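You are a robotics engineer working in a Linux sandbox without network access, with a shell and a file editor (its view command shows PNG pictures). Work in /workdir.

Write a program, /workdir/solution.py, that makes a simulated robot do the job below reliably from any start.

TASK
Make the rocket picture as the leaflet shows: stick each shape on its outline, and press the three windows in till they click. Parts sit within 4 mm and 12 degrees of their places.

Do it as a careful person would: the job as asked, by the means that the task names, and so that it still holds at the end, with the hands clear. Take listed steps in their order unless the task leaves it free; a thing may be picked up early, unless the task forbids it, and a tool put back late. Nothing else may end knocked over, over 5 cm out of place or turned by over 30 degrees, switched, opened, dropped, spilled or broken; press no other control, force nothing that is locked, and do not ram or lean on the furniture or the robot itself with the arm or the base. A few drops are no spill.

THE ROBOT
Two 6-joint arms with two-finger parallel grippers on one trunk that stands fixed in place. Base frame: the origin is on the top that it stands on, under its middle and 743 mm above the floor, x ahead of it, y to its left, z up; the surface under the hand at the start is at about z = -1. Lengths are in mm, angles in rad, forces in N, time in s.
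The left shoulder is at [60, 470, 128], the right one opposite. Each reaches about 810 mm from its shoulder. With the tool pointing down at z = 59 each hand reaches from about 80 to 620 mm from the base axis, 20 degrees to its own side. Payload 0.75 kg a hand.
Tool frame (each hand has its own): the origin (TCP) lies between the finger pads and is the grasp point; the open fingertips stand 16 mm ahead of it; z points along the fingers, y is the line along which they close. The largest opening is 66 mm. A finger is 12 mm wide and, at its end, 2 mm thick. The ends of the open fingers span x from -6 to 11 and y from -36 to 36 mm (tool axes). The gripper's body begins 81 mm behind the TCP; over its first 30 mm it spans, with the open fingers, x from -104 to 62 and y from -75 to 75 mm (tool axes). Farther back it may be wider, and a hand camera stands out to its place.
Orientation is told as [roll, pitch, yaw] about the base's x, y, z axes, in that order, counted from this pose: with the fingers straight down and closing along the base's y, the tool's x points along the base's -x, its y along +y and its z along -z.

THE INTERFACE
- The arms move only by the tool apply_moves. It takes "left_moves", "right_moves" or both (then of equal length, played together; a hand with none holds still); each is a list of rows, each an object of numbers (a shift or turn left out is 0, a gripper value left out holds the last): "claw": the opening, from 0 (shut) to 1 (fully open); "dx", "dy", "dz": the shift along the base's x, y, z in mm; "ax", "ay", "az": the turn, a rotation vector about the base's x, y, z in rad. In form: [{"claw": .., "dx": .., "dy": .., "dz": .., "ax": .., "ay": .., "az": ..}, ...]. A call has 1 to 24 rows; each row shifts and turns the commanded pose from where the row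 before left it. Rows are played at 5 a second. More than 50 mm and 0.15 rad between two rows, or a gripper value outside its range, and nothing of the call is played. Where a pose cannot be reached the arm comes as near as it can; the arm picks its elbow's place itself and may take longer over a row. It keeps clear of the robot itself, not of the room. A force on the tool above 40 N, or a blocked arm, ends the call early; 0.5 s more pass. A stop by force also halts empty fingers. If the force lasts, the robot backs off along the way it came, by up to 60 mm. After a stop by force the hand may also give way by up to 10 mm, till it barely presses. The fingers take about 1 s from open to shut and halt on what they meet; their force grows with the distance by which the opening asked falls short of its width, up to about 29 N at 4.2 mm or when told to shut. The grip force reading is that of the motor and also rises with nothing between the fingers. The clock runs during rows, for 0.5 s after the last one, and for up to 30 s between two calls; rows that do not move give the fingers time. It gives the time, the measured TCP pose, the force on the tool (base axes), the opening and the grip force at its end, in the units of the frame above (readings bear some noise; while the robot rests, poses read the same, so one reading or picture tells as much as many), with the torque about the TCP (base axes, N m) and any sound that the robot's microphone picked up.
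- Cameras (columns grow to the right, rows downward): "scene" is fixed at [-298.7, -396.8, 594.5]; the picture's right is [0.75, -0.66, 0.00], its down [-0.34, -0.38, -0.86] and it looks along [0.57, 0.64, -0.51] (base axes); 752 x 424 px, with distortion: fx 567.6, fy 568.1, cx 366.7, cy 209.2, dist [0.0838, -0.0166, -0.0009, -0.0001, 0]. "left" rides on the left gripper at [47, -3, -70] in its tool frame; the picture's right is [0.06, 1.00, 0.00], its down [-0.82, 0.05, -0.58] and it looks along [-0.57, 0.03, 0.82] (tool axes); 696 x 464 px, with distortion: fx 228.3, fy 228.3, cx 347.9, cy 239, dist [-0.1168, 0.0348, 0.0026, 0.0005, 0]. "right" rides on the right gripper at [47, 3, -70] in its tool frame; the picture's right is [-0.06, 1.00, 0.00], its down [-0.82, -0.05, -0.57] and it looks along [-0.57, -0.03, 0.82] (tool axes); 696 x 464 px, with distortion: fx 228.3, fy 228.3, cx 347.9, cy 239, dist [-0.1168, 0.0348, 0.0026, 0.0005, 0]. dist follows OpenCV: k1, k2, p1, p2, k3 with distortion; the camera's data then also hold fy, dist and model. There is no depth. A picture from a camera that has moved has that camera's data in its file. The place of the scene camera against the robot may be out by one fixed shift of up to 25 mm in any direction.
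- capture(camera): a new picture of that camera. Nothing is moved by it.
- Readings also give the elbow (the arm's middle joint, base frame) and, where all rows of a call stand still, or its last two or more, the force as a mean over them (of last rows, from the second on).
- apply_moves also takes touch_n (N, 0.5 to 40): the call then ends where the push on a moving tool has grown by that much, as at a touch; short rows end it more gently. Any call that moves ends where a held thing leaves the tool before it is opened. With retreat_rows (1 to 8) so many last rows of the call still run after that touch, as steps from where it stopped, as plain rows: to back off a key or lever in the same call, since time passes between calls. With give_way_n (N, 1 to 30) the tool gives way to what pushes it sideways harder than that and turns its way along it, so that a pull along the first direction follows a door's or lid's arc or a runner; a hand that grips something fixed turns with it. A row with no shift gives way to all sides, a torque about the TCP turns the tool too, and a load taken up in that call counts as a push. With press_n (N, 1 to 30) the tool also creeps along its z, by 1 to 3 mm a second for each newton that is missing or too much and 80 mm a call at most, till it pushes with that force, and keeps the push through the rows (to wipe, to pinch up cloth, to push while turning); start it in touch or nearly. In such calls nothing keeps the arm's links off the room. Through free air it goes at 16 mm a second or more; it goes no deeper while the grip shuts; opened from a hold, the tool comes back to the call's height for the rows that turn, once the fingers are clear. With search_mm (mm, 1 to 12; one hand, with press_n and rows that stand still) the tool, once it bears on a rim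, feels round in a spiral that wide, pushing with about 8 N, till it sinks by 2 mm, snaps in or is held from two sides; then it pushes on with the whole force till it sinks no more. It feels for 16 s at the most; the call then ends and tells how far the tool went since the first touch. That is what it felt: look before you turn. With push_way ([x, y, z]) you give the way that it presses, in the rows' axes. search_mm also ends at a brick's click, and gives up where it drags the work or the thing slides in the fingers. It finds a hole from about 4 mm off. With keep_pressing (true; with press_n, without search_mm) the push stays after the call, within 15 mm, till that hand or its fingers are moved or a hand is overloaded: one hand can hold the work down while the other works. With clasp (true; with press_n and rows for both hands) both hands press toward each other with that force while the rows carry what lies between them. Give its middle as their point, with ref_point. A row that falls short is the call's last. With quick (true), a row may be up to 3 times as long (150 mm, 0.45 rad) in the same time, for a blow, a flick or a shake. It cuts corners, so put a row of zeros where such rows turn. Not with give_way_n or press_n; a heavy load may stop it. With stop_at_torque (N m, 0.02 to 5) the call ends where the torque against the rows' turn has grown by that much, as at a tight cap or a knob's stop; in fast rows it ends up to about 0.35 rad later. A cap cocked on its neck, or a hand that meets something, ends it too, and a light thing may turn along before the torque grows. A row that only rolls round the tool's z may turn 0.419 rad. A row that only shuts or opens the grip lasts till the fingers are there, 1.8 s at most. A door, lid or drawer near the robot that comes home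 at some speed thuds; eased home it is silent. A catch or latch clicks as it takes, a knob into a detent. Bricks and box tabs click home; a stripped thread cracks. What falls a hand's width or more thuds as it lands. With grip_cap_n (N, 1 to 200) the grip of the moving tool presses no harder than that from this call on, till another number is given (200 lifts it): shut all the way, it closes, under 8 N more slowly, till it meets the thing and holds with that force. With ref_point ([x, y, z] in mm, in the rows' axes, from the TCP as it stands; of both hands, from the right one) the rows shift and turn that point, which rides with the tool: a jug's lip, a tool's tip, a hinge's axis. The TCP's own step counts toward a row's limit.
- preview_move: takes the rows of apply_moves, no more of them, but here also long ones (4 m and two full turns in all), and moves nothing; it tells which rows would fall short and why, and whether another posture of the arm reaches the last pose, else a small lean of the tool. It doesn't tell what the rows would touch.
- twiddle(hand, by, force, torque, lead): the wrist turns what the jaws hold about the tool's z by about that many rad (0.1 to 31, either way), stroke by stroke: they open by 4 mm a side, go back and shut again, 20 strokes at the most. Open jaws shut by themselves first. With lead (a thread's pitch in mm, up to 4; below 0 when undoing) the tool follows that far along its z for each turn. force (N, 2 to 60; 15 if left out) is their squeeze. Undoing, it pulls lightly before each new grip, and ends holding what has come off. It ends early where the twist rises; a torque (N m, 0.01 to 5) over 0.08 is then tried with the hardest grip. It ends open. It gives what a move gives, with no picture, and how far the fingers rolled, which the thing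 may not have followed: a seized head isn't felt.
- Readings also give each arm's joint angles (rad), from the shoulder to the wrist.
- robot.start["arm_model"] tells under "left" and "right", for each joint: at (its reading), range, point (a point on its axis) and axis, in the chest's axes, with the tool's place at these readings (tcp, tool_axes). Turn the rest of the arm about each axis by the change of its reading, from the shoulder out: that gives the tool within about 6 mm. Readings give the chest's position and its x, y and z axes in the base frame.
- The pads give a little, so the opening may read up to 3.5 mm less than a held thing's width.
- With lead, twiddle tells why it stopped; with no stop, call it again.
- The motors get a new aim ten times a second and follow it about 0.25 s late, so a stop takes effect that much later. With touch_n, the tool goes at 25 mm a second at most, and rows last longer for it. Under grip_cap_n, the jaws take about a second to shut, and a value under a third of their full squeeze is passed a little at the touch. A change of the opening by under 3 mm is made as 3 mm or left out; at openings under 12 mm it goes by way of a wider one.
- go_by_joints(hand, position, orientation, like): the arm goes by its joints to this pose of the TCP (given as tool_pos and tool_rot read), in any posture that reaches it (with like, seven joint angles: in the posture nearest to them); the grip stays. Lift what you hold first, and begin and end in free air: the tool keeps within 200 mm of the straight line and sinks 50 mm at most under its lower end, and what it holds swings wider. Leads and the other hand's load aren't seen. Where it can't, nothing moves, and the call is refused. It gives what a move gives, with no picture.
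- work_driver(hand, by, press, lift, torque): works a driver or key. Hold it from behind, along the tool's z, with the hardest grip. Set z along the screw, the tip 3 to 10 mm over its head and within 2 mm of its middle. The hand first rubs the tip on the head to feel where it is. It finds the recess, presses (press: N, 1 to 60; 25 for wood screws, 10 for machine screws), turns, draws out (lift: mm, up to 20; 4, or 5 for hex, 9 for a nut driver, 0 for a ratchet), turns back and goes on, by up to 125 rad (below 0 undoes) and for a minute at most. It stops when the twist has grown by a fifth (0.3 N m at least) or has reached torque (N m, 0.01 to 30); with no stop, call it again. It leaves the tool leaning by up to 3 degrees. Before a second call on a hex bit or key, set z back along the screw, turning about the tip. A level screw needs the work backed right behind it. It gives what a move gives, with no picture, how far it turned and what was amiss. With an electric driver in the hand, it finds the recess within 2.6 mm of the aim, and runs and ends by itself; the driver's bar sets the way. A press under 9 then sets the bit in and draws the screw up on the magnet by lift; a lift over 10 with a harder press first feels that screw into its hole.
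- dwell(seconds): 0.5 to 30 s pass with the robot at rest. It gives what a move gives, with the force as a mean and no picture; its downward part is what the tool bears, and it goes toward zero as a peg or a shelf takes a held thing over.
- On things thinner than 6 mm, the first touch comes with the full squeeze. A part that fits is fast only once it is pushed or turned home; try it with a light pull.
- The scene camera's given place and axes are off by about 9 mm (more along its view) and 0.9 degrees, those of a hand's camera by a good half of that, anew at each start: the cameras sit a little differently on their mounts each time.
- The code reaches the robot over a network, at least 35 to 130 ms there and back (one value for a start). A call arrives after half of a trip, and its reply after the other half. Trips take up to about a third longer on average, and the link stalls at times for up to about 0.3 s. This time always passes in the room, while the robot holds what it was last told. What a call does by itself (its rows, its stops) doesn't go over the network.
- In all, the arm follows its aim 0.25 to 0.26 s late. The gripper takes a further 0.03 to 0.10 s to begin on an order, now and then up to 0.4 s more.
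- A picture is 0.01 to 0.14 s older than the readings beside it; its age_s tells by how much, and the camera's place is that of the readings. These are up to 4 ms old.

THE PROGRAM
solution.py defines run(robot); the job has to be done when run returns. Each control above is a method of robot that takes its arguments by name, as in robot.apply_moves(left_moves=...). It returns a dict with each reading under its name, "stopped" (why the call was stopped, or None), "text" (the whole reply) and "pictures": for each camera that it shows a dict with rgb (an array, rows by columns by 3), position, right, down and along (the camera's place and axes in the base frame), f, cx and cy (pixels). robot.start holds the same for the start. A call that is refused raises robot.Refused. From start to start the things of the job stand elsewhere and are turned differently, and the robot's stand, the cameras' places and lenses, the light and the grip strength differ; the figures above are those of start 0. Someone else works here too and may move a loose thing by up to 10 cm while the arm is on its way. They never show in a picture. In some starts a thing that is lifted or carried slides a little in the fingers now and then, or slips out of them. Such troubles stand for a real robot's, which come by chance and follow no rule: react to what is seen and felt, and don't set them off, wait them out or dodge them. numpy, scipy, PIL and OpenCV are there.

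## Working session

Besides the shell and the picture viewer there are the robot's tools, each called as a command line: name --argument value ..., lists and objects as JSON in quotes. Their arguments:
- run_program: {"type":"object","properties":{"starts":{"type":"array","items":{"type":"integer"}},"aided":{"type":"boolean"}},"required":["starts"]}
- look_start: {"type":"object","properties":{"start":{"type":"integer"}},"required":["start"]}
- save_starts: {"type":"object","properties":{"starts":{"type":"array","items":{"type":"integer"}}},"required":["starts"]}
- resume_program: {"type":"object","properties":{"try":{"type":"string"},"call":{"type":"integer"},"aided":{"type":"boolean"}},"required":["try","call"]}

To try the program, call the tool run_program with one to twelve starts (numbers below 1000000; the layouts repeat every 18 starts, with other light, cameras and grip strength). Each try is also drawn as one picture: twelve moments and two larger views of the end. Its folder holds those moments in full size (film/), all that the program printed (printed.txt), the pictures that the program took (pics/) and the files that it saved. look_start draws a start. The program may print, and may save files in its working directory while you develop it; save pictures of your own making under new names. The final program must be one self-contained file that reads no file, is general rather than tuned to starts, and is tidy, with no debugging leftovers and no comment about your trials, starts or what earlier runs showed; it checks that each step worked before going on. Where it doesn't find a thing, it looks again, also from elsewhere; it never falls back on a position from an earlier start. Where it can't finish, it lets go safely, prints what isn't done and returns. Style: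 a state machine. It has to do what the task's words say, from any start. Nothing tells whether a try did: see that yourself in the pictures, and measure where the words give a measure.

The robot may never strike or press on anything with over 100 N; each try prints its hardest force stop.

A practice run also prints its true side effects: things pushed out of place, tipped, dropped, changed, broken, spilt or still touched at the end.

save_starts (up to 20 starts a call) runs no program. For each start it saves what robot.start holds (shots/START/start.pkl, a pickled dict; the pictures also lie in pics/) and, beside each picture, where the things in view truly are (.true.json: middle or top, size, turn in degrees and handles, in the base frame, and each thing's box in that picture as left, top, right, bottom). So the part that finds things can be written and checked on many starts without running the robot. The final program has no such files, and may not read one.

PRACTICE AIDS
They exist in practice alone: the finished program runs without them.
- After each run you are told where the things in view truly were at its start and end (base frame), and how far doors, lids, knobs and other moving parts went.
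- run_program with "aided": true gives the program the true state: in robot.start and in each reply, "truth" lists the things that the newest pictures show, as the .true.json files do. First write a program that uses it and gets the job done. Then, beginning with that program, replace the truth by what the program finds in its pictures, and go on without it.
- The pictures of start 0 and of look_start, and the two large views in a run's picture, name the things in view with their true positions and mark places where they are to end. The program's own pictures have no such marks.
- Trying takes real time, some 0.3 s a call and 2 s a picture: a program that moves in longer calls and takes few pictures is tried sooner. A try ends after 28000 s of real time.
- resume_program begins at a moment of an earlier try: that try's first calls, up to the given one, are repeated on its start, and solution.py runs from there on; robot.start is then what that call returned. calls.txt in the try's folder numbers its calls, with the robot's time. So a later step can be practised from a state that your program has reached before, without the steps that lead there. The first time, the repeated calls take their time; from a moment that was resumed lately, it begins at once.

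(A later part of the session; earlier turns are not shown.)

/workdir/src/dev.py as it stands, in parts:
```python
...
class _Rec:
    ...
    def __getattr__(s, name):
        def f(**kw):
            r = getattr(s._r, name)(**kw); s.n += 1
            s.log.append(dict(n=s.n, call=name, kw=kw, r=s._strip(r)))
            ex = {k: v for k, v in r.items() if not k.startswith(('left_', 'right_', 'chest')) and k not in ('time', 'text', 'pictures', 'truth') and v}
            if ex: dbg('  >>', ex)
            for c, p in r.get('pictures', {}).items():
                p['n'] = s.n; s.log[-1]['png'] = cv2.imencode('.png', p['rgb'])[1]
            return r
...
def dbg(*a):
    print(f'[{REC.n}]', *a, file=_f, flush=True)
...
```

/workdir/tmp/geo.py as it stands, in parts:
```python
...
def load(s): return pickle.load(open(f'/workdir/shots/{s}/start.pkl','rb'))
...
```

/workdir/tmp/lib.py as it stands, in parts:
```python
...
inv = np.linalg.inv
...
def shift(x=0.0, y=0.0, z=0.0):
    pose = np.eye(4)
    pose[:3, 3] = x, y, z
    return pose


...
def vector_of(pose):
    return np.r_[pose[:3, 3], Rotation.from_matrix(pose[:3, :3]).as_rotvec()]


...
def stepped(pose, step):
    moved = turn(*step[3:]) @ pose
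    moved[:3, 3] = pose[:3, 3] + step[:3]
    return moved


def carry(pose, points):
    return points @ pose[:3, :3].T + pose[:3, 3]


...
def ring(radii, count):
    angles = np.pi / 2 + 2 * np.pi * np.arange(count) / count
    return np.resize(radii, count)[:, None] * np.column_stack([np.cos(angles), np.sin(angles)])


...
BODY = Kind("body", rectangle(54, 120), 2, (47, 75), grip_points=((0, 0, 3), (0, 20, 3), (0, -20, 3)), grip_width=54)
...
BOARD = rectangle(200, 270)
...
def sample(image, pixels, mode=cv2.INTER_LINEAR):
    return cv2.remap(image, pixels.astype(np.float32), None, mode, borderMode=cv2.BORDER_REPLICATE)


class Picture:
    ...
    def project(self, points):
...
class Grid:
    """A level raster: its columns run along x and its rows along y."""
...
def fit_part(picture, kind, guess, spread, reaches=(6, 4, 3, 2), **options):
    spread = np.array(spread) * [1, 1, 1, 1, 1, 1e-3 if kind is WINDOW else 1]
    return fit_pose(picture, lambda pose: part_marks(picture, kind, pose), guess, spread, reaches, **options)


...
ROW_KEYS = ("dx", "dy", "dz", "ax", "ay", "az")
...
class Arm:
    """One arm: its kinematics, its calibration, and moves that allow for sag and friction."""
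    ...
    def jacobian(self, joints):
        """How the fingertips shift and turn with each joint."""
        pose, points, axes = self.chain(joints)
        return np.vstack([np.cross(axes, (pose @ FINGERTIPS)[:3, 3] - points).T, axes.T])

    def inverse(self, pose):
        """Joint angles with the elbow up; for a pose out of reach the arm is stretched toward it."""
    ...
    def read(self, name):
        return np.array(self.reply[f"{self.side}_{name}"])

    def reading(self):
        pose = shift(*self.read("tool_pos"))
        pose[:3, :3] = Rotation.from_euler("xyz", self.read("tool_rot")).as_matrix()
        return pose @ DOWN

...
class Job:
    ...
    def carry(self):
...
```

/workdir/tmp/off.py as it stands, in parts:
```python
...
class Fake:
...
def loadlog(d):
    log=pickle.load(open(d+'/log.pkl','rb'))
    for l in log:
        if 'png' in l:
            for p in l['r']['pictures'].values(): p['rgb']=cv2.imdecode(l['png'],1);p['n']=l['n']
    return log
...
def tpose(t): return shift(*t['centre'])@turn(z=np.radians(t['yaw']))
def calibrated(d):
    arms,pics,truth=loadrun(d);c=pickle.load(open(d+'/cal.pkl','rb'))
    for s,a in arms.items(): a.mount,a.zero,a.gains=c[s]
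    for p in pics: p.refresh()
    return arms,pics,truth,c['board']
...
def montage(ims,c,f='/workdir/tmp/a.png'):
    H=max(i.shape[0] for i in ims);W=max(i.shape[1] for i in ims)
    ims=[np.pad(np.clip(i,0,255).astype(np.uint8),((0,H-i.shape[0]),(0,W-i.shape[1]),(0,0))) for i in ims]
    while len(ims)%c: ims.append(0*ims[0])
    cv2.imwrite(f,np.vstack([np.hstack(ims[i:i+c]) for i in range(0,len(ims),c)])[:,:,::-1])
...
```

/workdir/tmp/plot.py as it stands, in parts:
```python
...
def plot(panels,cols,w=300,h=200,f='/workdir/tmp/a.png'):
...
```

View /workdir/runs/009_start18/film.png

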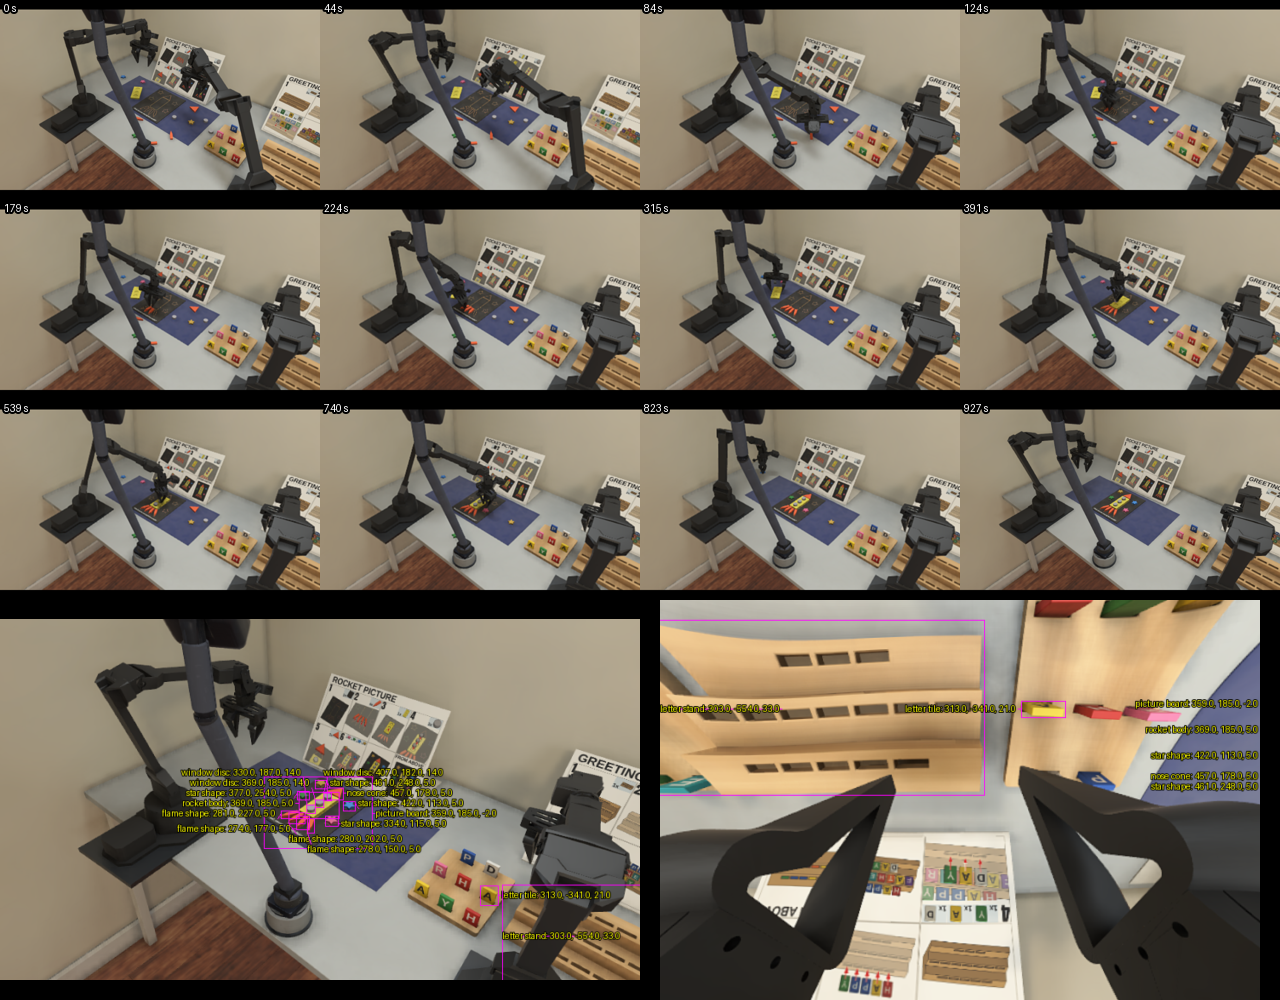

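```bash
cd /workdir; grep -v -e settle -e CHOOSE -e CHECK -e PICK -e CARRY -e plans -e STICK -e 'push 0' runs/009_start18/dbg.txt | cut -c1-150 | sed 's/  */ /g' | awk 'NR>3' | grep -v "seen" | head -150
```

```text
[6] >> {"left joints allow a turn about the tool's z of": [3.84, -2.094]}
[8] >> {"left joints allow a turn about the tool's z of": [4.014, -1.92]}
[10] >> {"left joints allow a turn about the tool's z of": [3.84, -2.094]}
[12] >> {"left joints allow a turn about the tool's z of": [2.967, -2.967]}
[14] >> {"left joints allow a turn about the tool's z of": [4.363, -1.745]}
[16] >> {"left joints allow a turn about the tool's z of": [3.142, -2.793]}
[18] >> {"right joints allow a turn about the tool's z of": [2.618, -3.491]}
[20] >> {"right joints allow a turn about the tool's z of": [2.094, -3.84]}
[22] >> {"right joints allow a turn about the tool's z of": [1.92, -4.014]}
[24] >> {"right joints allow a turn about the tool's z of": [1.745, -4.189]}
[26] >> {"right joints allow a turn about the tool's z of": [2.967, -2.967]}
[28] >> {"right joints allow a turn about the tool's z of": [1.745, -4.363]}
[30] >> {"right joints allow a turn about the tool's z of": [2.793, -3.142]}
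[31] cal [1.49 1.12 1.9 1.11 1.42 1.76 1.88 1.3 0.48 0.91 0.78]
[31] [('flame', [188.0, 194.0], 2.5), ('flame', [264.0, 410.0], 2.4), ('flame', [194.0, -17.0], 2.2), ('flame', [90.0, 29.0], 1.0), ('body', [366.0, 3
[31] INSPECT flame
[32] >> {"left joints allow a turn about the tool's z of": [2.269, -3.84]}
[33] >> {"left joints allow a turn about the tool's z of": [1.745, -4.189]}
[35] >> {"left joints allow a turn about the tool's z of": [1.745, -4.189]}
[36] >> {"left joints allow a turn about the tool's z of": [1.745, -4.189]}
[37] >> {"left joints allow a turn about the tool's z of": [1.745, -4.189]}
[38] >> {"left joints allow a turn about the tool's z of": [1.745, -4.189]}
[39] >> {"left joints allow a turn about the tool's z of": [1.745, -4.189]}
[40] >> {"left joints allow a turn about the tool's z of": [1.745, -4.189]}
[41] >> {"left joints allow a turn about the tool's z of": [1.745, -4.189]}
[42] 
[43] >> {"left joints allow a turn about the tool's z of": [1.745, -4.189]}
[43] grip 12.2 14.6
[44] 
[45] >> {"left joints allow a turn about the tool's z of": [1.745, -4.189]}
[46] 
[47] >> {"left joints allow a turn about the tool's z of": [3.491, -2.443]}
[48] held [-1.22 -0.65 -0.42 -0.32 0.35 -0.78] 32 0.68 12.2
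[48] board [-1.67 -0.15 -0.11 0.16 -0.01 0.28] 216 0.93
[49] >> {"left joints allow a turn about the tool's z of": [3.491, -2.443]}
[50] >> {"left joints allow a turn about the tool's z of": [3.665, -2.443]}
[51] >> {"left joints allow a turn about the tool's z of": [3.491, -2.443]}
[52] >> {"left joints allow a turn about the tool's z of": [3.491, -2.443]}
[53] >> {"left joints allow a turn about the tool's z of": [3.491, -2.443]}
[54] >> {"left joints allow a turn about the tool's z of": [3.665, -2.443]}
[55] >> {"left joints allow a turn about the tool's z of": [3.665, -2.443]}
[56] >> {"left joints allow a turn about the tool's z of": [3.665, -2.443]}
[57] >> {"left joints allow a turn about the tool's z of": [3.491, -2.443]}
[58] >> {"left joints allow a turn about the tool's z of": [3.491, -2.443]}
[59] 
[60] >> {"left joints allow a turn about the tool's z of": [3.665, -2.443]}
[60] touch 1.79 [ 0.8 1.8 -0.9]
[61] >> {"left joints allow a turn about the tool's z of": [3.665, -2.443]}
[61] touch 2.7 [ 0.1 1.4 -0.7]
[62] >> {"left joints allow a turn about the tool's z of": [3.665, -2.443]}
[62] touch 3.11 [ 0.5 -0.1 1.1]
[63] >> {"left joints allow a turn about the tool's z of": [3.665, -2.443]}
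[63] push 8 [-2. 3.4 9.7] [-0. 0. -0.09]
[64] >> {"left joints allow a turn about the tool's z of": [3.665, -2.443]}
[65] >> {"left joints allow a turn about the tool's z of": [3.665, -2.443]}
[66] >> {"left joints allow a turn about the tool's z of": [3.491, -2.443]}
[67] >> {"left joints allow a turn about the tool's z of": [3.491, -2.443]}
[68] board [-0.32 -0.33 0.07 0.04 0.18 -0.14] 456 0.96
[68] placed [ 1.12 3.56 -0.03 0.01 0.02 0.78] 51 1.0
[68] INSPECT flame
[69] >> {"left joints allow a turn about the tool's z of": [4.014, -1.92]}
[71] >> {"left joints allow a turn about the tool's z of": [4.189, -1.92]}
[72] >> {"left joints allow a turn about the tool's z of": [4.189, -1.92]}
[73] >> {"left joints allow a turn about the tool's z of": [4.189, -1.92]}
[74] >> {"left joints allow a turn about the tool's z of": [4.189, -1.92]}
[75] >> {"left joints allow a turn about the tool's z of": [4.189, -1.92]}
[76] 
[77] >> {"left joints allow a turn about the tool's z of": [4.189, -1.92]}
[77] grip 12.4 12.1
[78] 
[79] >> {"left joints allow a turn about the tool's z of": [4.189, -1.92]}
[80] 
[81] >> {"left joints allow a turn about the tool's z of": [3.84, -2.094]}
[82] held [ 0.88 0.96 0.45 0.56 -0.24 -0.03] 30 0.71 12.1
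[82] board [-0.16 -0.28 0.1 0.01 0.06 0.07] 185 0.88
[83] >> {"left joints allow a turn about the tool's z of": [4.014, -2.094]}
[84] >> {"left joints allow a turn about the tool's z of": [4.014, -2.094]}
[85] >> {"left joints allow a turn about the tool's z of": [3.84, -2.094]}
[86] >> {"left joints allow a turn about the tool's z of": [3.84, -2.094]}
[87] >> {"left joints allow a turn about the tool's z of": [3.84, -2.094]}
[88] >> {"left joints allow a turn about the tool's z of": [4.014, -2.094]}
[89] >> {"left joints allow a turn about the tool's z of": [4.014, -2.094]}
[90] >> {"left joints allow a turn about the tool's z of": [4.014, -2.094]}
[91] >> {"left joints allow a turn about the tool's z of": [4.014, -2.094]}
[92] 
[93] >> {"left joints allow a turn about the tool's z of": [4.014, -2.094]}
[93] touch 2.69 [-0.2 0.3 0.6]
[94] >> {"left joints allow a turn about the tool's z of": [4.014, -2.094]}
[94] touch 3.89 [0.2 0.8 1.5]
[95] >> {"left joints allow a turn about the tool's z of": [4.014, -2.094]}
[95] touch 3.89 [-1.8 2.3 1.9]
[96] >> {"left joints allow a turn about the tool's z of": [4.014, -2.094]}
[96] push 8 [-1.6 0.6 7. ] [ 0.51 -0.49 -0.51]
[97] >> {"left joints allow a turn about the tool's z of": [4.014, -2.094]}
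[98] >> {"left joints allow a turn about the tool's z of": [4.014, -2.094]}
[99] >> {"left joints allow a turn about the tool's z of": [3.84, -2.094]}
[100] >> {"left joints allow a turn about the tool's z of": [3.84, -2.094]}
[101] board [ 0.38 0.31 -0.08 -0.01 0.12 -0.09] 394 0.95
[101] placed [ 0.22 -0.47 0.06 0. 0.02 0.13] 51 1.0
[101] INSPECT flame
[102] >> {"left joints allow a turn about the tool's z of": [2.793, -3.142]}
[104] >> {"left joints allow a turn about the tool's z of": [2.793, -3.142]}
[105] >> {"left joints allow a turn about the tool's z of": [2.793, -3.142]}
[106] >> {"left joints allow a turn about the tool's z of": [2.793, -3.142]}
[107] >> {"left joints allow a turn about the tool's z of": [2.793, -3.142]}
[108] >> {"left joints allow a turn about the tool's z of": [2.793, -3.142]}
[109] >> {"left joints allow a turn about the tool's z of": [2.793, -3.142]}
[110] >> {"left joints allow a turn about the tool's z of": [2.793, -3.142]}
[111] >> {"left joints allow a turn about the tool's z of": [2.793, -3.142]}
[112] >> {"left joints allow a turn about the tool's z of": [2.793, -3.142]}
[113] >> {"left joints allow a turn about the tool's z of": [2.793, -3.142]}
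[114] 
[115] >> {"left joints allow a turn about the tool's z of": [2.793, -3.142]}
[115] grip 12.2 14.4
[116] 
[117] >> {"left joints allow a turn about the tool's z of": [2.793, -3.142]}
[118] 
[119] >> {"left joints allow a turn about the tool's z of": [0.349, -5.585]}
[120] >> {"left joints allow a turn about the tool's z of": [0.175, -5.76]}
[121] held [ 0.7 0.69 -0.34 -0.4 -1.07 0.06] 45 0.98 12.2
[121] board [ 0.46 -0.18 -0.34 -0.1 -0.05 0.11] 190 0.98
[122] >> {"left joints allow a turn about the tool's z of": [0.175, -5.76]}
[123] >> {"left joints allow a turn about the tool's z of": [0.175, -5.76]}
[124] >> {"left joints allow a turn about the tool's z of": [0.175, -5.76]}
[125] >> {"left joints allow a turn about the tool's z of": [0.175, -5.76]}
[126] >> {"left joints allow a turn about the tool's z of": [0.175, -5.76]}
[127] >> {"left joints allow a turn about the tool's z of": [0.175, -5.76]}
[128] >> {"left joints allow a turn about the tool's z of": [0.175, -5.76]}
[129] >> {"left joints allow a turn about the tool's z of": [0.175, -5.76]}
[130] >> {"left joints allow a turn about the tool's z of": [0.175, -5.76]}
[131] >> {"left joints allow a turn about the tool's z of": [0.175, -5.76]}
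[132] 
[133] >> {"left joints allow a turn about the tool's z of": [0.175, -5.76]}
[133] touch 1.71 [-0.2 -0.9 1.5]
[134] >> {"left joints allow a turn about the tool's z of": [0.175, -5.76]}
[134] touch 2.11 [-3.6 3.6 9.3]
[135] >> {"left joints allow a turn about the tool's z of": [0.175, -5.76]}
[135] push 8 [-0.9 1.3 10.8] [ 0.22 -0.49 -0.11]
[136] >> {"left joints allow a turn about the tool's z of": [0.175, -5.76]}
[137] >> {"left joints allow a turn about the tool's z of": [0.175, -5.76]}
[138] >> {"left joints allow a turn about the tool's z of": [0.175, -5.76]}
[139] >> {"left joints allow a turn about the tool's z of": [0.175, -5.76]}
[140] board [ 0.47 0.49 0.1 -0.14 -0.02 -0.03] 210 0.98
[140] placed [ 2.57 1.69 -0.1 -0.01 0.06 -0.17] 46 0.9
[140] INSPECT flame
[141] >> {"left joints allow a turn about the tool's z of": [2.618, -3.491]}
[142] >> {"left joints allow a turn about the tool's z of": [3.491, -2.443]}
[144] >> {"left joints allow a turn about the tool's z of": [3.491, -2.443]}
[145] >> {"left joints allow a turn about the tool's z of": [3.491, -2.618]}
[146] >> {"left joints allow a turn about the tool's z of": [3.491, -2.618]}
```

```bash
cd /workdir && sed -i "s/k.startswith(('left_', 'right_', 'chest'))/k.startswith(('left_', 'right_', 'chest', 'left joints', 'right joints'))/" src/dev.py && sed -i '/joints allow a turn[^,]*,[^,]*}$/d' runs/009_start18/dbg.txt && cat > dg.sh <<'E'
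#!/bin/bash
# dg.sh dir pattern
grep -E "$2" $1/dbg.txt | cut -c1-220 | sed 's/  */ /g'
E
chmod +x dg.sh; ./dg.sh runs/009_start18 '>>|placed|held|grip|real'; sed -n '/INSERT/,/CHECK/p' runs/009_start18/dbg.txt | sed 's/  */ /g' | cut -c1-100 | head -48
```

```text
[43] grip 12.2 14.6
[48] held [-1.22 -0.65 -0.42 -0.32 0.35 -0.78] 32 0.68 12.2
[68] placed [ 1.12 3.56 -0.03 0.01 0.02 0.78] 51 1.0
[77] grip 12.4 12.1
[82] held [ 0.88 0.96 0.45 0.56 -0.24 -0.03] 30 0.71 12.1
[101] placed [ 0.22 -0.47 0.06 0. 0.02 0.13] 51 1.0
[115] grip 12.2 14.4
[121] held [ 0.7 0.69 -0.34 -0.4 -1.07 0.06] 45 0.98 12.2
[140] placed [ 2.57 1.69 -0.1 -0.01 0.06 -0.17] 46 0.9
[151] grip 12.2 14.3
[156] held [-0.04 -1.53 0.22 -0.03 -0.43 -0.64] 38 1.0 12.2
[175] placed [ 1.02 -0.29 -0.11 0.01 -0.1 -0.29] 43 0.84
[189] grip 53.3 15.4
[194] held [-0.14 -0.08 -0.01 -0.1 0.07 0. ] 154 1.0 53.3
[213] placed [-0.5 0.81 0.46 0.04 0.1 -0.17] 154 1.0
[226] grip 22.9 13.6
[231] held [-0.28 -0.33 0.2 -0.12 0.06 0. ] 34 0.56 22.9
[252] placed [ 0.69 -1.84 0.04 -0.06 -0.01 -29.81] 34 0.55
[264] grip 22.8 16.0
[269] held [ 0.52 0.27 -0.26 1.26 -0.3 0. ] 49 0.84 22.8
[289] grip 22.9 15.3
[294] held [-0.01 -0.07 0.4 -0.63 0.57 0. ] 42 0.69 22.9
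[320] placed [ 0.94 1.7 -0.16 0.01 0.05 -29.8 ] 31 0.48
[334] grip 22.9 13.2
[339] held [-0.16 0.91 -0.52 -1.4 -0.25 -0. ] 58 0.92 22.9
[361] placed [ 0.58 2.87 -0.09 0.06 -0.1 -30.02] 48 0.71
[379] grip 52.7 15.7
[384] held [-0.64 0.94 0.05 1.29 -0.15 0.24] 77 0.75 52.7
[402] placed [-0. 3.11 -0.26 0.26 -0.02 -0.67] 76 0.75
[415] grip 31.0 14.1
[421] held [ 0.17 0.21 -0.19 -0.41 -0.16 -0.21] 54 0.84 31.0
[437] placed [ 1.3 -1.72 -0.13 -0.06 -0.04 71.77] 61 0.95
[451] grip 31.0 13.7
[456] held [-0.91 0.26 -0.55 -0.79 -0.2 -0.46] 55 0.85 31.0
[472] placed [ 2.02 -1.35 -0.04 -0.06 -0.06 71.86] 63 0.98
[486] grip 31.0 16.4
[492] held [-1.27 -0.27 -0.1 0.62 0.14 -0.6 ] 56 0.89 31.0
[511] placed [ -0.3 0.57 -0.01 0.06 -0.09 -143.67] 58 0.92
[525] grip 31.0 15.9
[530] held [-1.61 -0.9 -0.54 0.53 -0.1 4.62] 60 0.97 31.0
[551] placed [ -0.42 0.64 0.36 0.04 -0.12 -143.79] 61 0.9
[553] real 770 cpu 47
[231] INSERT window
[232] settle [-1.72 -0.06 -0.74 0.06]
[233] settle [ 0.14 0.2 0.22 -0.05]
[234] settle [-0.53 0.9 0.15 -0.06]
[235] settle [-0.76 0.24 0.95 0.22]
[236] settle [-0.77 0.82 0.07 0.05]
[237] settle [-1. 1.14 0.08 0.05]
[239] 
[240] touch 2.4 [-1.3 0.7 1.1]
[241] touch 4.29 [-1.6 1.4 -0.4]
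[242] touch 4.1 [-1.2 0.6 2.6]
[243] push 8 [-2. 1.2 7.8] [ 0. 0. -0.3]
[244] push 16 [-2.2 1. 11.3] [-1.21 0.39 -3.08]
[245] push 24 [-1.5 -0.1 17.3] [ 0.2 0.41 -2.9 ]
[246] push 30 [-2.3 1.1 22.4] [ 0.1 0.1 -0.1]
[247] 
[248] push 0 [-0.4 -0.4 4.4] [ 0. -0.2 0.3]
[250] CHECK window
[294] INSERT window
[295] settle [-1.92 0.15 1.23 -0.21]
[296] settle [-0.36 1.48 0.12 0.27]
[297] settle [-0.98 0.1 0.32 0.14]
[298] settle [-1.44 1.07 0.35 0.03]
[300] settle [-1.16 0.55 0.95 0.14]
[301] settle [-0.64 0.24 0.65 0.14]
[302] settle [-0.27 0.4 0.63 -0.26]
[303] settle [-1.27 0.66 0.66 0.02]
[305] 
[306] touch 1.02 [ 1.5 -1.6 -0.7]
[307] touch 2.53 [ 1.2 -1.3 0.4]
[308] touch 3.62 [-1.7 -0.5 0.5]
[309] touch 4.63 [-0.3 -2.1 2.5]
[310] touch 5.15 [-0.2 0. 3.4]
[311] push 8 [-0.5 0. 9.5] [ 0.1 -0.1 -0.1]
[312] push 16 [-1.8 0.9 12.4] [-1.11 0.89 -2.98]
[313] push 24 [ 0.5 -0.8 15.5] [-0.2 0.21 -3.6 ]
[314] push 30 [-1.2 0.8 21.9] [-0. 0.1 -0.2]
[315] 
[316] push 0 [ 0.7 -2.6 2. ] [ 0. -0.1 0.4]
[318] CHECK window
[339] INSERT window
[340] settle [-1.03 -2.65 1.68 -0.28]
[341] settle [-0.18 0.23 0.56 0.26]
[342] settle [ 1.14 -0.01 0.77 0.45]
[343] settle [-0.36 0.85 0.34 0.28]
[344] settle [-0.3 -0.28 0.75 0.23]
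[345] settle [-1.44 0.13 0.13 0.02]
[347] 
```

```bash
cd /workdir/tmp && cat > q1.py <<'E'
from off import *
d='/workdir/runs/009_start18';log=loadlog(d)
print(log[245]['r']['text'][-700:]); print(log[245]['r'].keys())
print([l['n'] for l in log if any(w in l['r'].get('text','').lower() for w in('click','sound','heard','thud'))])
for n in (239,247,252):
    print(n,[{k:v for k,v in t.items() if k not in('box',)} for t in log[n]['r']['truth'] if t['name'] in('window disc','rocket body') and abs(t['centre'][1]-185)<30])
arms,pics,truth,board=calibrated(d);P={p.data['n']:p for p in pics}
montage([P[n].rgb[:300] for n in(213,231,239,247,252,361)],2)
E
timeout 100 python3 q1.py
```

```text
6.3]
left_ft_torque: [0.06, 0.02, -0.01]
left_opening: 23.2
left_finger_force: 14.5
left_joint angles: [0.805, 0.316, 0.0, 1.857, -0.003, 0.956, 0.113]
left_elbow: [163.9, 361.8, 395.2]
right_tool_pos: [329.9, -429.8, 170.6]
right_tool_rot: [0.0, -0.004, -0.003]
right_wrist_force: [0.4, 0.2, -0.1]
right_mean force: [1.19, 0.08, -0.11]
right_ft_torque: [0.01, -0.02, 0.01]
right_opening: 66.0
right_finger_force: 0.1
right_joint angles: [0.148, -0.265, 0.0, 2.046, -0.002, 1.358, 0.152]
right_elbow: [39.1, -473.0, 432.9]
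left joints allow a turn about the tool's z of: [3.142, -2.793]
chest position: [-0.0, -0.1, 127.8]
chest axes: [[1.0, 0.0, 0.0002], [0.0, 1.0, 0.0001], [-0.0002, -0.0001, 1.0]]
dict_keys(['stopped', 'text', 'time', 'left_tool_pos', 'left_tool_rot', 'left_wrist_force', 'left_mean force', 'left_ft_torque', 'left_opening', 'left_finger_force', 'left_joint angles', 'left_elbow', 'right_tool_pos', 'right_tool_rot', 'right_wrist_force', 'right_mean force', 'right_ft_torque', 'right_opening', 'right_finger_force', 'right_joint angles', 'right_elbow', "left joints allow a turn about the tool's z of", 'chest position', 'chest axes', 'truth', 'pictures'])
[]
239 [{'name': 'rocket body', 'centre': [370.0, 183.0, 5.0], 'size': [54.0, 120.0, 10.0], 'yaw': -94.0, 'tilt': 0, 'foot_top_z': [0.0, 10.0]}, {'name': 'window disc', 'centre': [335.0, 185.0, 21.0], 'size': [24.0, 24.0, 13.0], 'yaw': 51.0, 'tilt': 0, 'foot_top_z': [14.0, 27.0]}]
247 [{'name': 'rocket body', 'centre': [370.0, 183.0, 5.0], 'size': [54.0, 120.0, 10.0], 'yaw': -94.0, 'tilt': 0, 'foot_top_z': [0.0, 10.0]}, {'name': 'window disc', 'centre': [334.0, 185.0, 15.0], 'size': [24.0, 24.0, 13.0], 'yaw': 50.0, 'tilt': 15, 'foot_top_z': [5.0, 25.0]}]
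252 [{'name': 'rocket body', 'centre': [371.0, 183.0, 5.0], 'size': [54.0, 120.0, 10.0], 'yaw': -94.0, 'tilt': 0, 'foot_top_z': [0.0, 10.0]}, {'name': 'window disc', 'centre': [334.0, 185.0, 15.0], 'size': [24.0, 24.0, 13.0], 'yaw': 51.0, 'tilt': 13, 'foot_top_z': [5.0, 24.0]}]
```

View /workdir/tmp/a.png

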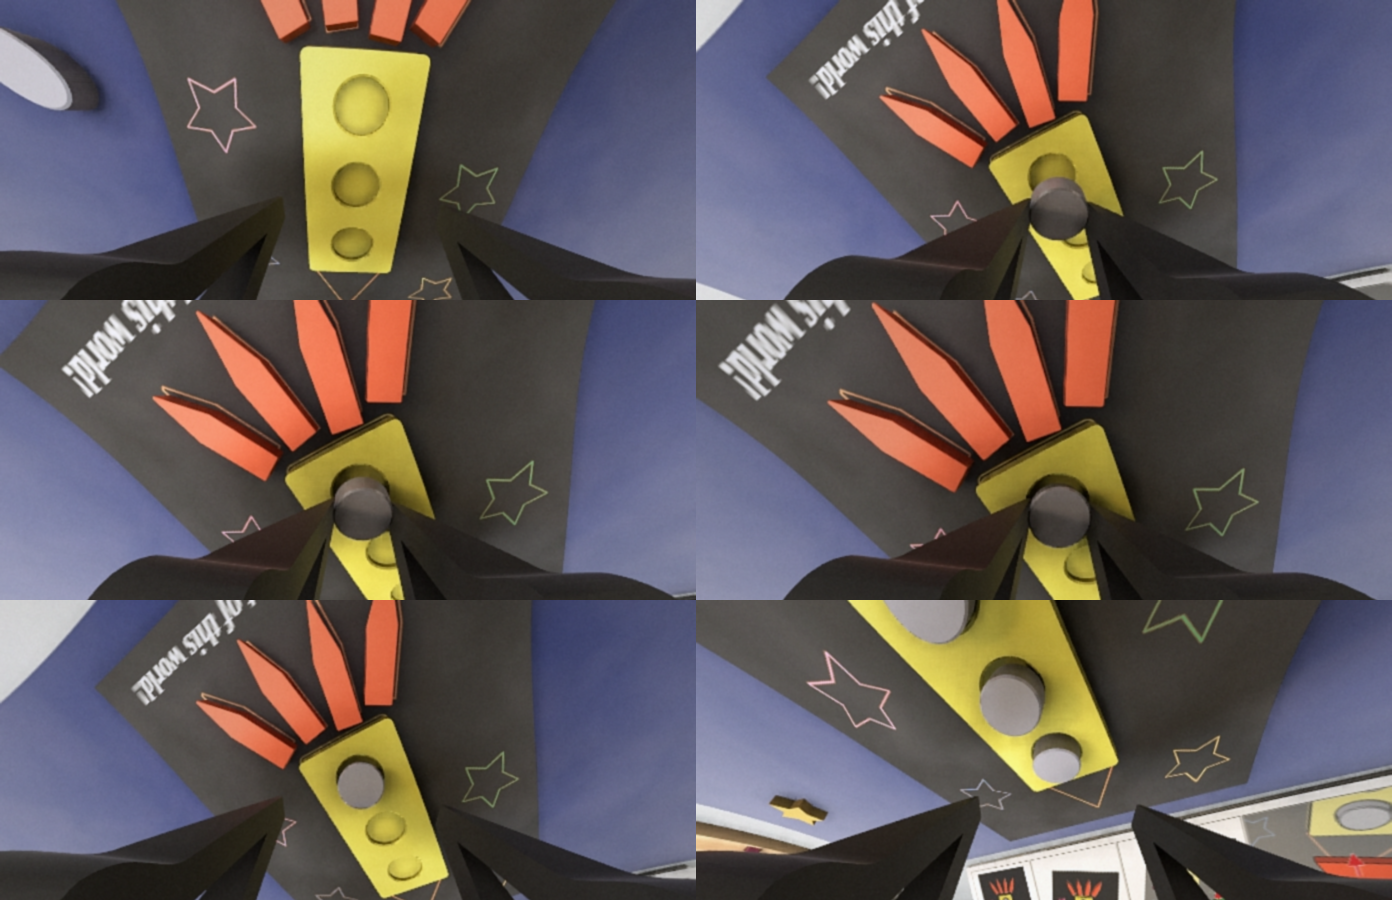

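```bash
cd /workdir/tmp && cat > trk.py <<'E'
from off import *
d=sys.argv[1];log=pickle.load(open(d+'/log.pkl','rb'));seen=set();B=None
for l in log:
    T=l['r'].get('truth',[])
    if l['call'] not in('capture','start'):continue
    for t in T:
        if t['name']=='picture board':B=tpose(t)
    o=''
    for t in T:
        k=(t['name'],tuple(t['centre']),t['yaw'],t['tilt'])
        if B is None or k in seen or t['name'].startswith(('letter','leaf')):continue
        seen.add(k);r=vector_of(inv(B)@tpose(t))
        if t['name']=='picture board':o+=f" BOARD{t['centre']}{t['yaw']}"
        elif abs(r[0])<100 and abs(r[1])<135 and (r[2]<8 or t['name'][0]=='w' and r[2]<20):o+=f" {t['name'][:3]}({r[0]:.1f},{r[1]:.1f},{r[2]-2:.0f} y{r[5]*57.3:.0f} t{t['tilt']} {t['foot_top_z'] if t['name'][0]=='w' else ''})"
    if o:print(l['n'],o)
E
timeout 100 python3 trk.py ../runs/009_start18
cat > q2.py <<'E'
from off import *
d='/workdir/runs/009_start18'
arms,pics,truth,board=calibrated(d);P={p.data['n']:p for p in pics};ims=[]
for n in (213,):
    p=P[n];f=fit_part(p,BODY,board@shift(y=8),[3,3,2,.01,.01,.1],(10,6,4,2,2));print(f.share,vector_of(inv(board)@f.pose))
    for z in(10,7):
        g=Grid((-35,-65),(35,65),z,.15);im=sample(p.rgb,p.project(carry(f.pose,g.points)),cv2.INTER_CUBIC)
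        for y in(-38,0,38):
            for q in (ring([12.5],24)+[0,y]-g.low)/.15: cv2.circle(im,tuple(q.round().astype(int)),1,(255,0,0),-1)
        ims.append(im)
montage(ims,2)
E
timeout 100 python3 q2.py
```

```text
0  BOARD[360.0, 184.0, -2.0]-94.0
68  fla(-12.4,-81.1,5 y-8 t0 )
101  fla(13.0,-85.3,5 y9 t0 )
140  fla(-36.5,-80.7,5 y-27 t0 ) fla(13.9,-84.2,5 y9 t0 ) fla(-11.4,-81.0,5 y-8 t0 )
175  BOARD[361.0, 183.0, -2.0]-94.0 fla(-37.5,-80.8,5 y-27 t0 ) fla(-12.4,-81.1,5 y-8 t0 ) fla(39.6,-79.4,5 y27 t0 )
213  roc(-0.6,9.0,5 y-0 t0 )
247  fla(12.9,-84.3,5 y9 t0 ) win(-0.1,-27.1,15 y144 t15 [5.0, 25.0])
252  roc(-0.7,10.0,5 y-0 t0 ) fla(39.6,-78.4,5 y27 t0 ) win(-0.1,-27.1,15 y145 t13 [5.0, 24.0])
315  BOARD[362.0, 183.0, -2.0]-94.0 fla(-36.5,-80.7,5 y-27 t0 ) fla(-12.4,-81.1,5 y-8 t0 ) win(0.2,12.0,15 y177 t17 [4.0, 26.0]) win(-4.0,-29.3,15 y143 t15 [4.0, 26.0])
320  BOARD[362.0, 184.0, -2.0]-94.0 roc(-0.6,9.0,5 y-0 t0 ) fla(-36.5,-80.7,5 y-27 t0 ) fla(13.9,-84.2,5 y9 t0 ) win(1.2,12.1,15 y176 t16 [4.0, 26.0]) win(-2.0,-29.2,15 y142 t12 [5.0, 24.0])
356  roc(-0.6,9.0,5 y-0 t0 ) fla(12.9,-84.3,5 y9 t0 ) fla(-12.4,-80.1,5 y-8 t0 ) fla(39.6,-79.4,5 y27 t0 ) win(-1.3,47.0,13 y136 t0 [7.0, 20.0]) win(-0.8,11.0,15 y176 t8 [7.0, 23.0]) win(-1.0,-29.1,14 y125 t0 [7.0, 20.0])
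361  BOARD[361.0, 185.0, -2.0]-94.0 roc(-0.6,9.0,5 y-0 t0 ) fla(-36.4,-81.7,5 y-27 t0 ) fla(-12.4,-81.1,5 y-8 t0 ) fla(40.6,-79.4,5 y27 t0 ) win(-0.3,47.1,14 y137 t0 [7.0, 20.0]) win(-0.7,10.0,15 y176 t8 [7.0, 23.0]) win(-1.0,-29.1,14 y126 t0 [7.0, 20.0])
395  fla(-36.5,-80.7,5 y-27 t0 ) fla(-12.4,-80.1,5 y-8 t0 ) win(-0.8,11.0,15 y176 t8 [7.0, 23.0])
402  BOARD[359.0, 185.0, -2.0]-94.0 roc(-0.6,9.0,5 y-0 t0 ) nos(0.1,98.2,5 y-1 t0 ) fla(-36.5,-80.7,5 y-27 t0 ) fla(-12.4,-80.1,5 y-8 t0 ) fla(40.6,-79.4,5 y27 t0 ) win(-0.3,47.1,14 y137 t0 [7.0, 20.0]) win(-0.5,7.0,15 y-180 t13 [6.0, 24.0]) win(-1.0,-29.1,14 y126 t0 [7.0, 20.0])
437  fla(13.9,-84.2,5 y10 t0 ) sta(71.6,-20.1,5 y-0 t0 ) win(-0.6,9.0,14 y177 t0 [7.0, 20.0]) win(0.0,-29.1,14 y126 t0 [7.0, 20.0])
472  BOARD[360.0, 185.0, -2.0]-94.0 roc(-0.6,9.0,5 y-0 t0 ) sta(-70.0,12.1,5 y144 t0 ) win(-0.3,47.1,14 y137 t0 [7.0, 20.0]) win(-0.6,9.0,14 y177 t0 [7.0, 20.0])
503  sta(-70.0,12.1,5 y144 t0 )
511  sta(67.5,66.9,5 y-0 t0 )
551  sta(-70.0,97.4,5 y144 t0 )
1.0 [-1.27 10.02  0.08 -0.    0.    0.  ]
```

View /workdir/tmp/a.png

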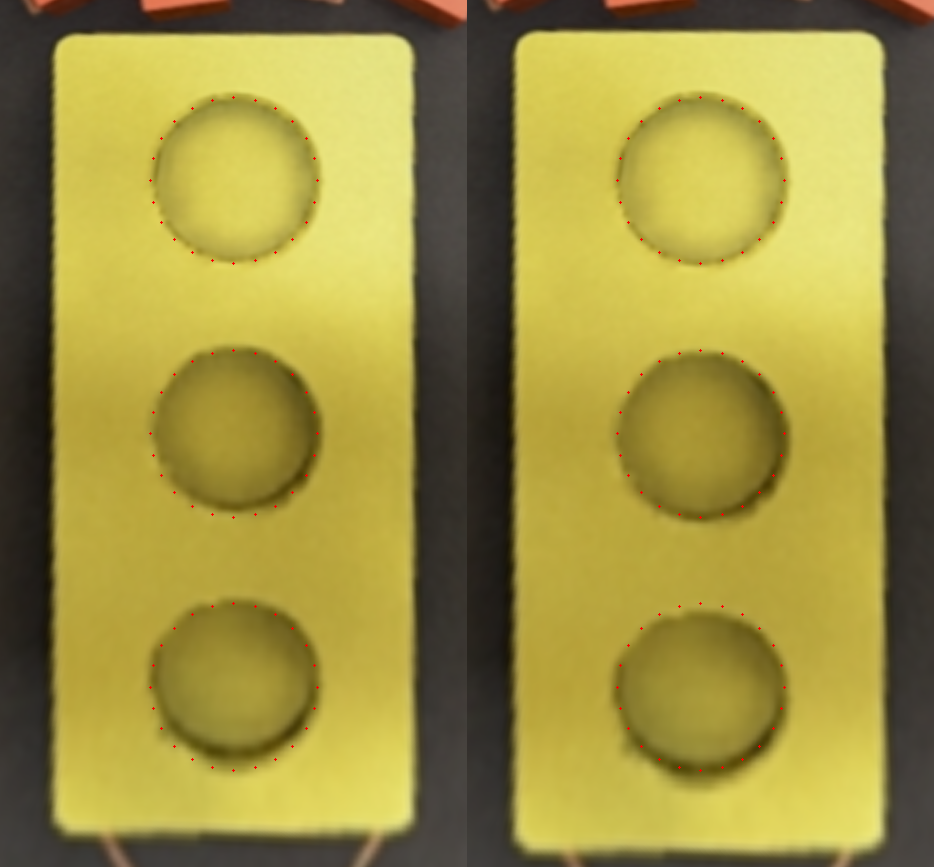

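```bash
cd /workdir/tmp && cat >> off.py <<'E'
def jointlog(d):
    """per apply_moves call: n, side, joints before, aims (joint space per row), joints after, wrench"""
    log=pickle.load(open(d+'/log.pkl','rb'));rb=Fake(log[0]['r']);arms={s:Arm(rb,s) for s in('left','right')};out=[]
    for l in log[1:]:
        if l['call']=='go_by_joints': a=arms[l['kw']['hand']];a.aim=a.reading()
        if l['call']=='apply_moves':
            s='left' if 'left_moves' in l['kw'] else 'right';a=arms[s];q0=a.inverse(a.reading());A=[]
            for r in l['kw'][s+'_moves']: a.aim=stepped(a.aim,np.array([r.get(k,0) for k in ROW_KEYS]));A.append(a.inverse(a.aim))
            a.reply=l['r'];out.append((l['n'],a,q0,np.array(A),a.inverse(a.reading()),np.r_[a.read('wrist_force'),a.read('ft_torque')*1000],a.read('joint angles')[[0,1,3,4,5,6]]))
        if 'left_tool_pos' in l['r']:
            for a in arms.values(): a.reply=l['r']
    return out
E
cat > q3.py <<'E'
from off import *
np.set_printoptions(formatter={'float':lambda x:'%5.1f'%x})
for n,a,q0,A,q1,w,ja in jointlog('/workdir/runs/009_start18'):
    if 49<=n<=63 or 294<n<304: print(n,'lead',(A[-2]-q0)*1e3,'moved',(q1-q0)*1e3,'rest',(A[-1]-q1)*1e3)
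E
timeout 100 python3 q3.py
```

```text
49 lead [ 13.2  14.2  18.8  -2.8 -44.5 -11.4] moved [  3.7  22.6  15.1   1.6 -42.9  -8.4] rest [  4.2 -18.5  -1.7  -3.5   0.9   1.0]
50 lead [ -0.0 -12.8  -8.5   6.5  13.5 -12.3] moved [  0.9  -0.4   1.0   7.9  12.0 -13.9] rest [ -0.9 -13.5  -9.5  -2.9  -1.0   5.6]
51 lead [ -0.0 -15.8  -8.5  -6.2  -4.9  11.5] moved [  0.1   0.3  -0.4  -0.7   0.9   2.5] rest [ -0.1 -14.4  -8.1  -4.0  -3.4   5.0]
52 lead [ -0.0 -15.6  -8.5  -5.7  -5.3   9.2] moved [ -0.1  -0.5   0.3   0.7  -0.6  -0.5] rest [  0.1 -13.6  -8.8  -4.9  -2.2   5.7]
53 lead [  0.0 -11.4  -8.5  -6.2  -5.1   9.5] moved [  0.1   0.1  -0.1  -0.7  -2.8   0.5] rest [ -0.1 -13.9  -8.4  -4.0   0.2   5.0]
54 lead [  0.0  25.7  13.1   0.5 -49.1  -1.3] moved [ -0.7  33.8   7.8   1.2 -38.8  -2.0] rest [  0.7 -18.3  -0.2  -0.9  -7.8   1.4]
55 lead [ -0.0  -2.9  -8.5  -5.3   8.4   9.3] moved [  0.9   1.6  -0.3  -0.4   4.5   1.1] rest [ -0.9 -14.4  -8.2  -3.4   1.4   4.2]
56 lead [ -0.0 -14.1  -8.5  -6.7   4.4  10.2] moved [  0.0   0.2  -0.3  -0.0   3.7   1.0] rest [ -0.0 -14.3  -8.2  -5.2  -1.8   5.2]
57 lead [ -0.0 -14.0  -8.5  -6.7  -2.5   9.1] moved [  0.2   0.8  -0.7  -1.4   1.6   1.1] rest [ -0.2 -14.9  -7.8  -3.8  -3.0   4.0]
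58 lead [ -0.0 -18.0  -8.5  -5.6  -4.0   8.5] moved [ -0.1  -0.3   0.4   0.7  -1.0   1.4] rest [  0.1 -14.1  -8.9  -4.9  -0.9   3.0]
60 lead [ -0.0   1.8  -8.5   0.1  -6.8  -0.3] moved [ -0.6   5.7  -0.8   0.1  -1.3  -0.7] rest [  0.6 -14.1  -7.7  -0.0  -3.0   0.7]
61 lead [  0.0   1.8  -8.5   0.1  -6.8  -0.3] moved [  0.7   2.1   0.6  -0.7  -5.6   1.1] rest [ -0.7 -10.6  -9.1   0.7   1.2  -1.1]
62 lead [ -0.0   1.8  -8.5   0.1  -6.8  -0.3] moved [ -0.1   1.5  -0.6   0.4  -6.8  -0.4] rest [  0.1 -10.0  -7.9  -0.3   2.4   0.4]
63 lead [  0.0   3.9  -4.0   0.0  -1.6  -0.0] moved [ -0.3   1.7  -2.1   0.7   3.2  -0.8] rest [  0.3   2.3  -1.9  -0.7  -4.8   0.8]
295 lead [  7.7 -42.9  37.2 -10.5 -59.7   8.1] moved [  6.2 -10.7  41.3  -9.1 -66.1   3.9] rest [ -2.8 -20.4  -9.6   0.1   8.9   0.7]
296 lead [  0.0 -32.9  -8.5  -7.9   9.9  10.6] moved [ -0.1  -3.3   1.2 -11.1   0.8  13.8] rest [  0.1 -17.7  -9.7   4.7   6.7  -7.2]
297 lead [  0.0 -24.8  -8.5   6.3   7.5 -11.1] moved [  0.9  -0.3   1.1   5.9   0.4  -4.3] rest [ -0.9 -18.1  -9.6  -1.1   4.6  -2.9]
298 lead [  0.0 -28.5  -8.5  -4.6   5.6  -4.8] moved [ -0.7  -0.2   0.6  -0.7  -5.4  -2.2] rest [  0.7 -18.6  -9.1  -2.3   8.5   1.1]
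299 lead [  0.0 -29.4  -8.5  -2.1  10.2  -1.9] moved [  0.2  -0.2   2.2  -0.0  -2.0   0.2] rest [ -0.2 -18.7 -10.7  -0.8   9.7  -0.5]
300 lead [  0.0  15.4  13.4  -0.6 -41.4   1.6] moved [  0.2  21.9  19.4  -0.4 -42.3   2.8] rest [ -0.2 -18.3 -11.5   0.0   3.4  -2.1]
301 lead [  0.0 -32.1  -8.5  -3.4   8.4  -5.4] moved [ -0.3  -1.6   1.3  -0.0   1.3  -0.2] rest [  0.3 -18.7  -9.8  -1.9   4.6  -1.2]
302 lead [  0.0 -31.1  -8.5  -2.7   5.3  -5.7] moved [  1.1   0.5  -0.9  -4.5   2.1  -3.3] rest [ -1.1 -20.0  -7.6   3.2   0.7   1.6]
303 lead [  0.0 -31.0  -8.5   1.7   4.4   8.1] moved [ -1.0   0.4  -0.5   4.8  -3.6   1.4] rest [  1.0 -19.9  -8.0  -4.2   5.6   2.7]
```

```bash
cd /workdir/tmp && cat plot.py | head -30; cat > q3.py <<'E'
from off import *
np.set_printoptions(formatter={'float':lambda x:'%5.1f'%x})
L=jointlog('/workdir/runs/009_start18')
for n,a,q0,A,q1,w,ja in L:
    if 49<=n<=58 or 294<n<304: print(n,'aim',A[-2][3:]*1e3,A[-1][3:]*1e3,'q',q1[3:]*1e3,'ja',(ja*1e3).astype(int),'tau',(a.jacobian(q1).T@w)[3:]/100)
E
timeout 100 python3 q3.py
```

```text
import cv2,numpy as np
def plot(panels,cols,w=300,h=200,f='/workdir/tmp/a.png'):
    ims=[]
    for title,series in panels:
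        im=np.full((h,w,3),255,np.uint8);X=np.concatenate([s[0] for s in series]);Y=np.concatenate([s[1] for s in series])
        x0,x1,y0,y1=X.min(),X.max()+1e-9,Y.min(),Y.max()+1e-9
        P=lambda x,y:(int(10+(x-x0)/(x1-x0)*(w-20)),int(h-16-(y-y0)/(y1-y0)*(h-34)))
        if y0<0<y1: cv2.line(im,P(x0,0),P(x1,0),(200,200,200))
        if x0<0<x1: cv2.line(im,P(0,y0),P(0,y1),(200,200,200))
        for s,c in zip(series,[(255,0,0),(0,0,255),(0,150,0),(0,0,0),(200,0,200),(0,180,220)]*5):
            for x,y in zip(*s): cv2.circle(im,P(x,y),1,c,-1)
        cv2.putText(im,f'{title} y[{y0:.3g},{y1:.3g}]',(3,12),0,.4,(0,0,0));cv2.putText(im,f'x[{x0:.3g},{x1:.3g}]',(3,h-3),0,.4,(0,0,0));cv2.rectangle(im,(0,0),(w-1,h-1),0);ims.append(im)
    while len(ims)%cols: ims.append(ims[0]*0+255)
    cv2.imwrite(f,np.vstack([np.hstack(ims[i:i+cols]) for i in range(0,len(ims),cols)]))
49 aim [  3.3 910.6 -580.2] [  4.2 913.1 -576.3] q [  7.7 912.2 -577.3] ja [ 883  159 2053   -5  913  574] tau [  0.9  -5.7   0.7]
50 aim [ 14.2 925.7 -589.6] [ 12.7 923.2 -585.6] q [ 15.6 924.2 -591.2] ja [ 883  159 2053  -14  925  588] tau [ -0.5   3.1  -0.5]
51 aim [  9.4 919.3 -579.6] [ 10.9 921.7 -583.6] q [ 14.9 925.1 -588.6] ja [ 883  159 2053  -14  925  588] tau [ -1.1   1.6  -0.1]
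52 aim [  9.2 919.9 -579.4] [ 10.7 922.3 -583.4] q [ 15.6 924.5 -589.1] ja [ 883  159 2053  -14  925  588] tau [ -0.0   0.9  -0.5]
53 aim [  9.4 919.4 -579.6] [ 10.9 921.9 -583.6] q [ 14.9 921.7 -588.6] ja [ 883  159 2053  -14  923  588] tau [  0.3  -0.3  -0.2]
54 aim [ 15.4 872.6 -590.0] [ 15.2 875.1 -589.2] q [ 16.1 882.9 -590.6] ja [ 883  194 2059  -14  883  588] tau [  1.3  -1.0   0.4]
55 aim [ 10.8 891.4 -581.3] [ 12.3 888.9 -585.3] q [ 15.7 887.4 -589.5] ja [ 883  194 2059  -14  888  588] tau [  0.3  -2.9  -0.2]
56 aim [  9.0 891.8 -579.3] [ 10.5 889.3 -583.3] q [ 15.7 891.1 -588.4] ja [ 883  194 2059  -14  892  586] tau [ -1.0   2.8   0.0]
57 aim [  9.0 888.6 -579.3] [ 10.5 889.8 -583.3] q [ 14.3 892.7 -587.3] ja [ 883  194 2059  -14  894  586] tau [ -0.0   3.5  -0.1]
58 aim [  8.7 888.7 -578.9] [ 10.2 890.9 -582.9] q [ 15.0 891.7 -585.9] ja [ 883  194 2059  -14  894  585] tau [  2.3   1.9   0.3]
295 aim [ -5.7 1019.3 -51.9] [ -4.2 1021.8 -55.5] q [ -4.4 1012.9 -56.1] ja [ 742  325 1747    3 1014   56] tau [  1.2  -7.4   0.4]
296 aim [-12.2 1022.8 -45.5] [-10.7 1020.3 -49.5] q [-15.4 1013.6 -42.4] ja [ 742  321 1749   14 1012   44] tau [ -0.7  -6.3   0.2]
297 aim [ -9.1 1021.1 -53.5] [-10.6 1018.6 -49.5] q [ -9.5 1014.0 -46.6] ja [ 740  321 1749    9 1014   47] tau [ -0.4  -0.8   0.1]
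298 aim [-14.1 1019.6 -51.4] [-12.6 1017.1 -47.7] q [-10.2 1008.6 -48.8] ja [ 740  321 1751   12 1008   47] tau [ -0.3  -8.9   0.1]
299 aim [-12.3 1018.8 -50.7] [-11.1 1016.3 -49.1] q [-10.3 1006.6 -48.6] ja [ 740  321 1751   10 1008   47] tau [  1.0  -6.0   0.1]
300 aim [-10.8 965.2 -47.0] [-10.7 967.7 -47.9] q [-10.7 964.3 -45.8] ja [ 740  342 1773   10  963   45] tau [ -0.4  -4.4   0.2]
301 aim [-14.1 972.7 -51.2] [-12.6 970.2 -47.3] q [-10.7 965.5 -46.0] ja [ 740  342 1773   10  967   45] tau [ -0.7  -0.9  -0.0]
302 aim [-13.5 970.8 -51.7] [-12.0 968.3 -47.8] q [-15.2 967.6 -49.4] ja [ 740  342 1773   14  969   51] tau [ -0.5  -0.3  -0.2]
303 aim [-13.6 972.0 -41.2] [-14.6 969.5 -45.2] q [-10.4 964.0 -48.0] ja [ 740  342 1773   12  963   45] tau [ -1.9  -3.5  -0.1]
```

```bash
cd /workdir/tmp && cat > q4.py <<'E'
from off import *
from plot import plot
L=jointlog(sys.argv[1]);log=pickle.load(open(sys.argv[1]+'/log.pkl','rb'))
R=[(n,log[n]['r'][a.side+'_finger_force']>8,(A[-2]-q0)*1e3,(q1-q0)*1e3,(A[-1]-q1)*1e3,q1) for n,a,q0,A,q1,w,ja in L if len(A)==5 and abs(A[-2]-q0)[0]<1e-4 and a.side=='left']
P=[]
for j in(1,3,4,5): P.append((f'j{j} moved/lead',[(np.clip([r[2][j] for r in R if r[1]==h],-35,20),np.clip([r[3][j] for r in R if r[1]==h],-20,20)) for h in(0,1)]))
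for j in(1,3,4,5): P.append((f'j{j} rest/n',[(np.array([r[0] for r in R if r[1]==h]),np.array([r[4][j] for r in R if r[1]==h])) for h in(0,1)]))
for j in(1,3,4,5): P.append((f'j{j} rest/q5',[(np.array([r[5][5] for r in R if r[1]==h]),np.array([r[4][j] for r in R if r[1]==h])) for h in(0,1)]))
plot(P,4,380,260)
E
timeout 100 python3 q4.py ../runs/009_start18
```

```text
(no output)
```

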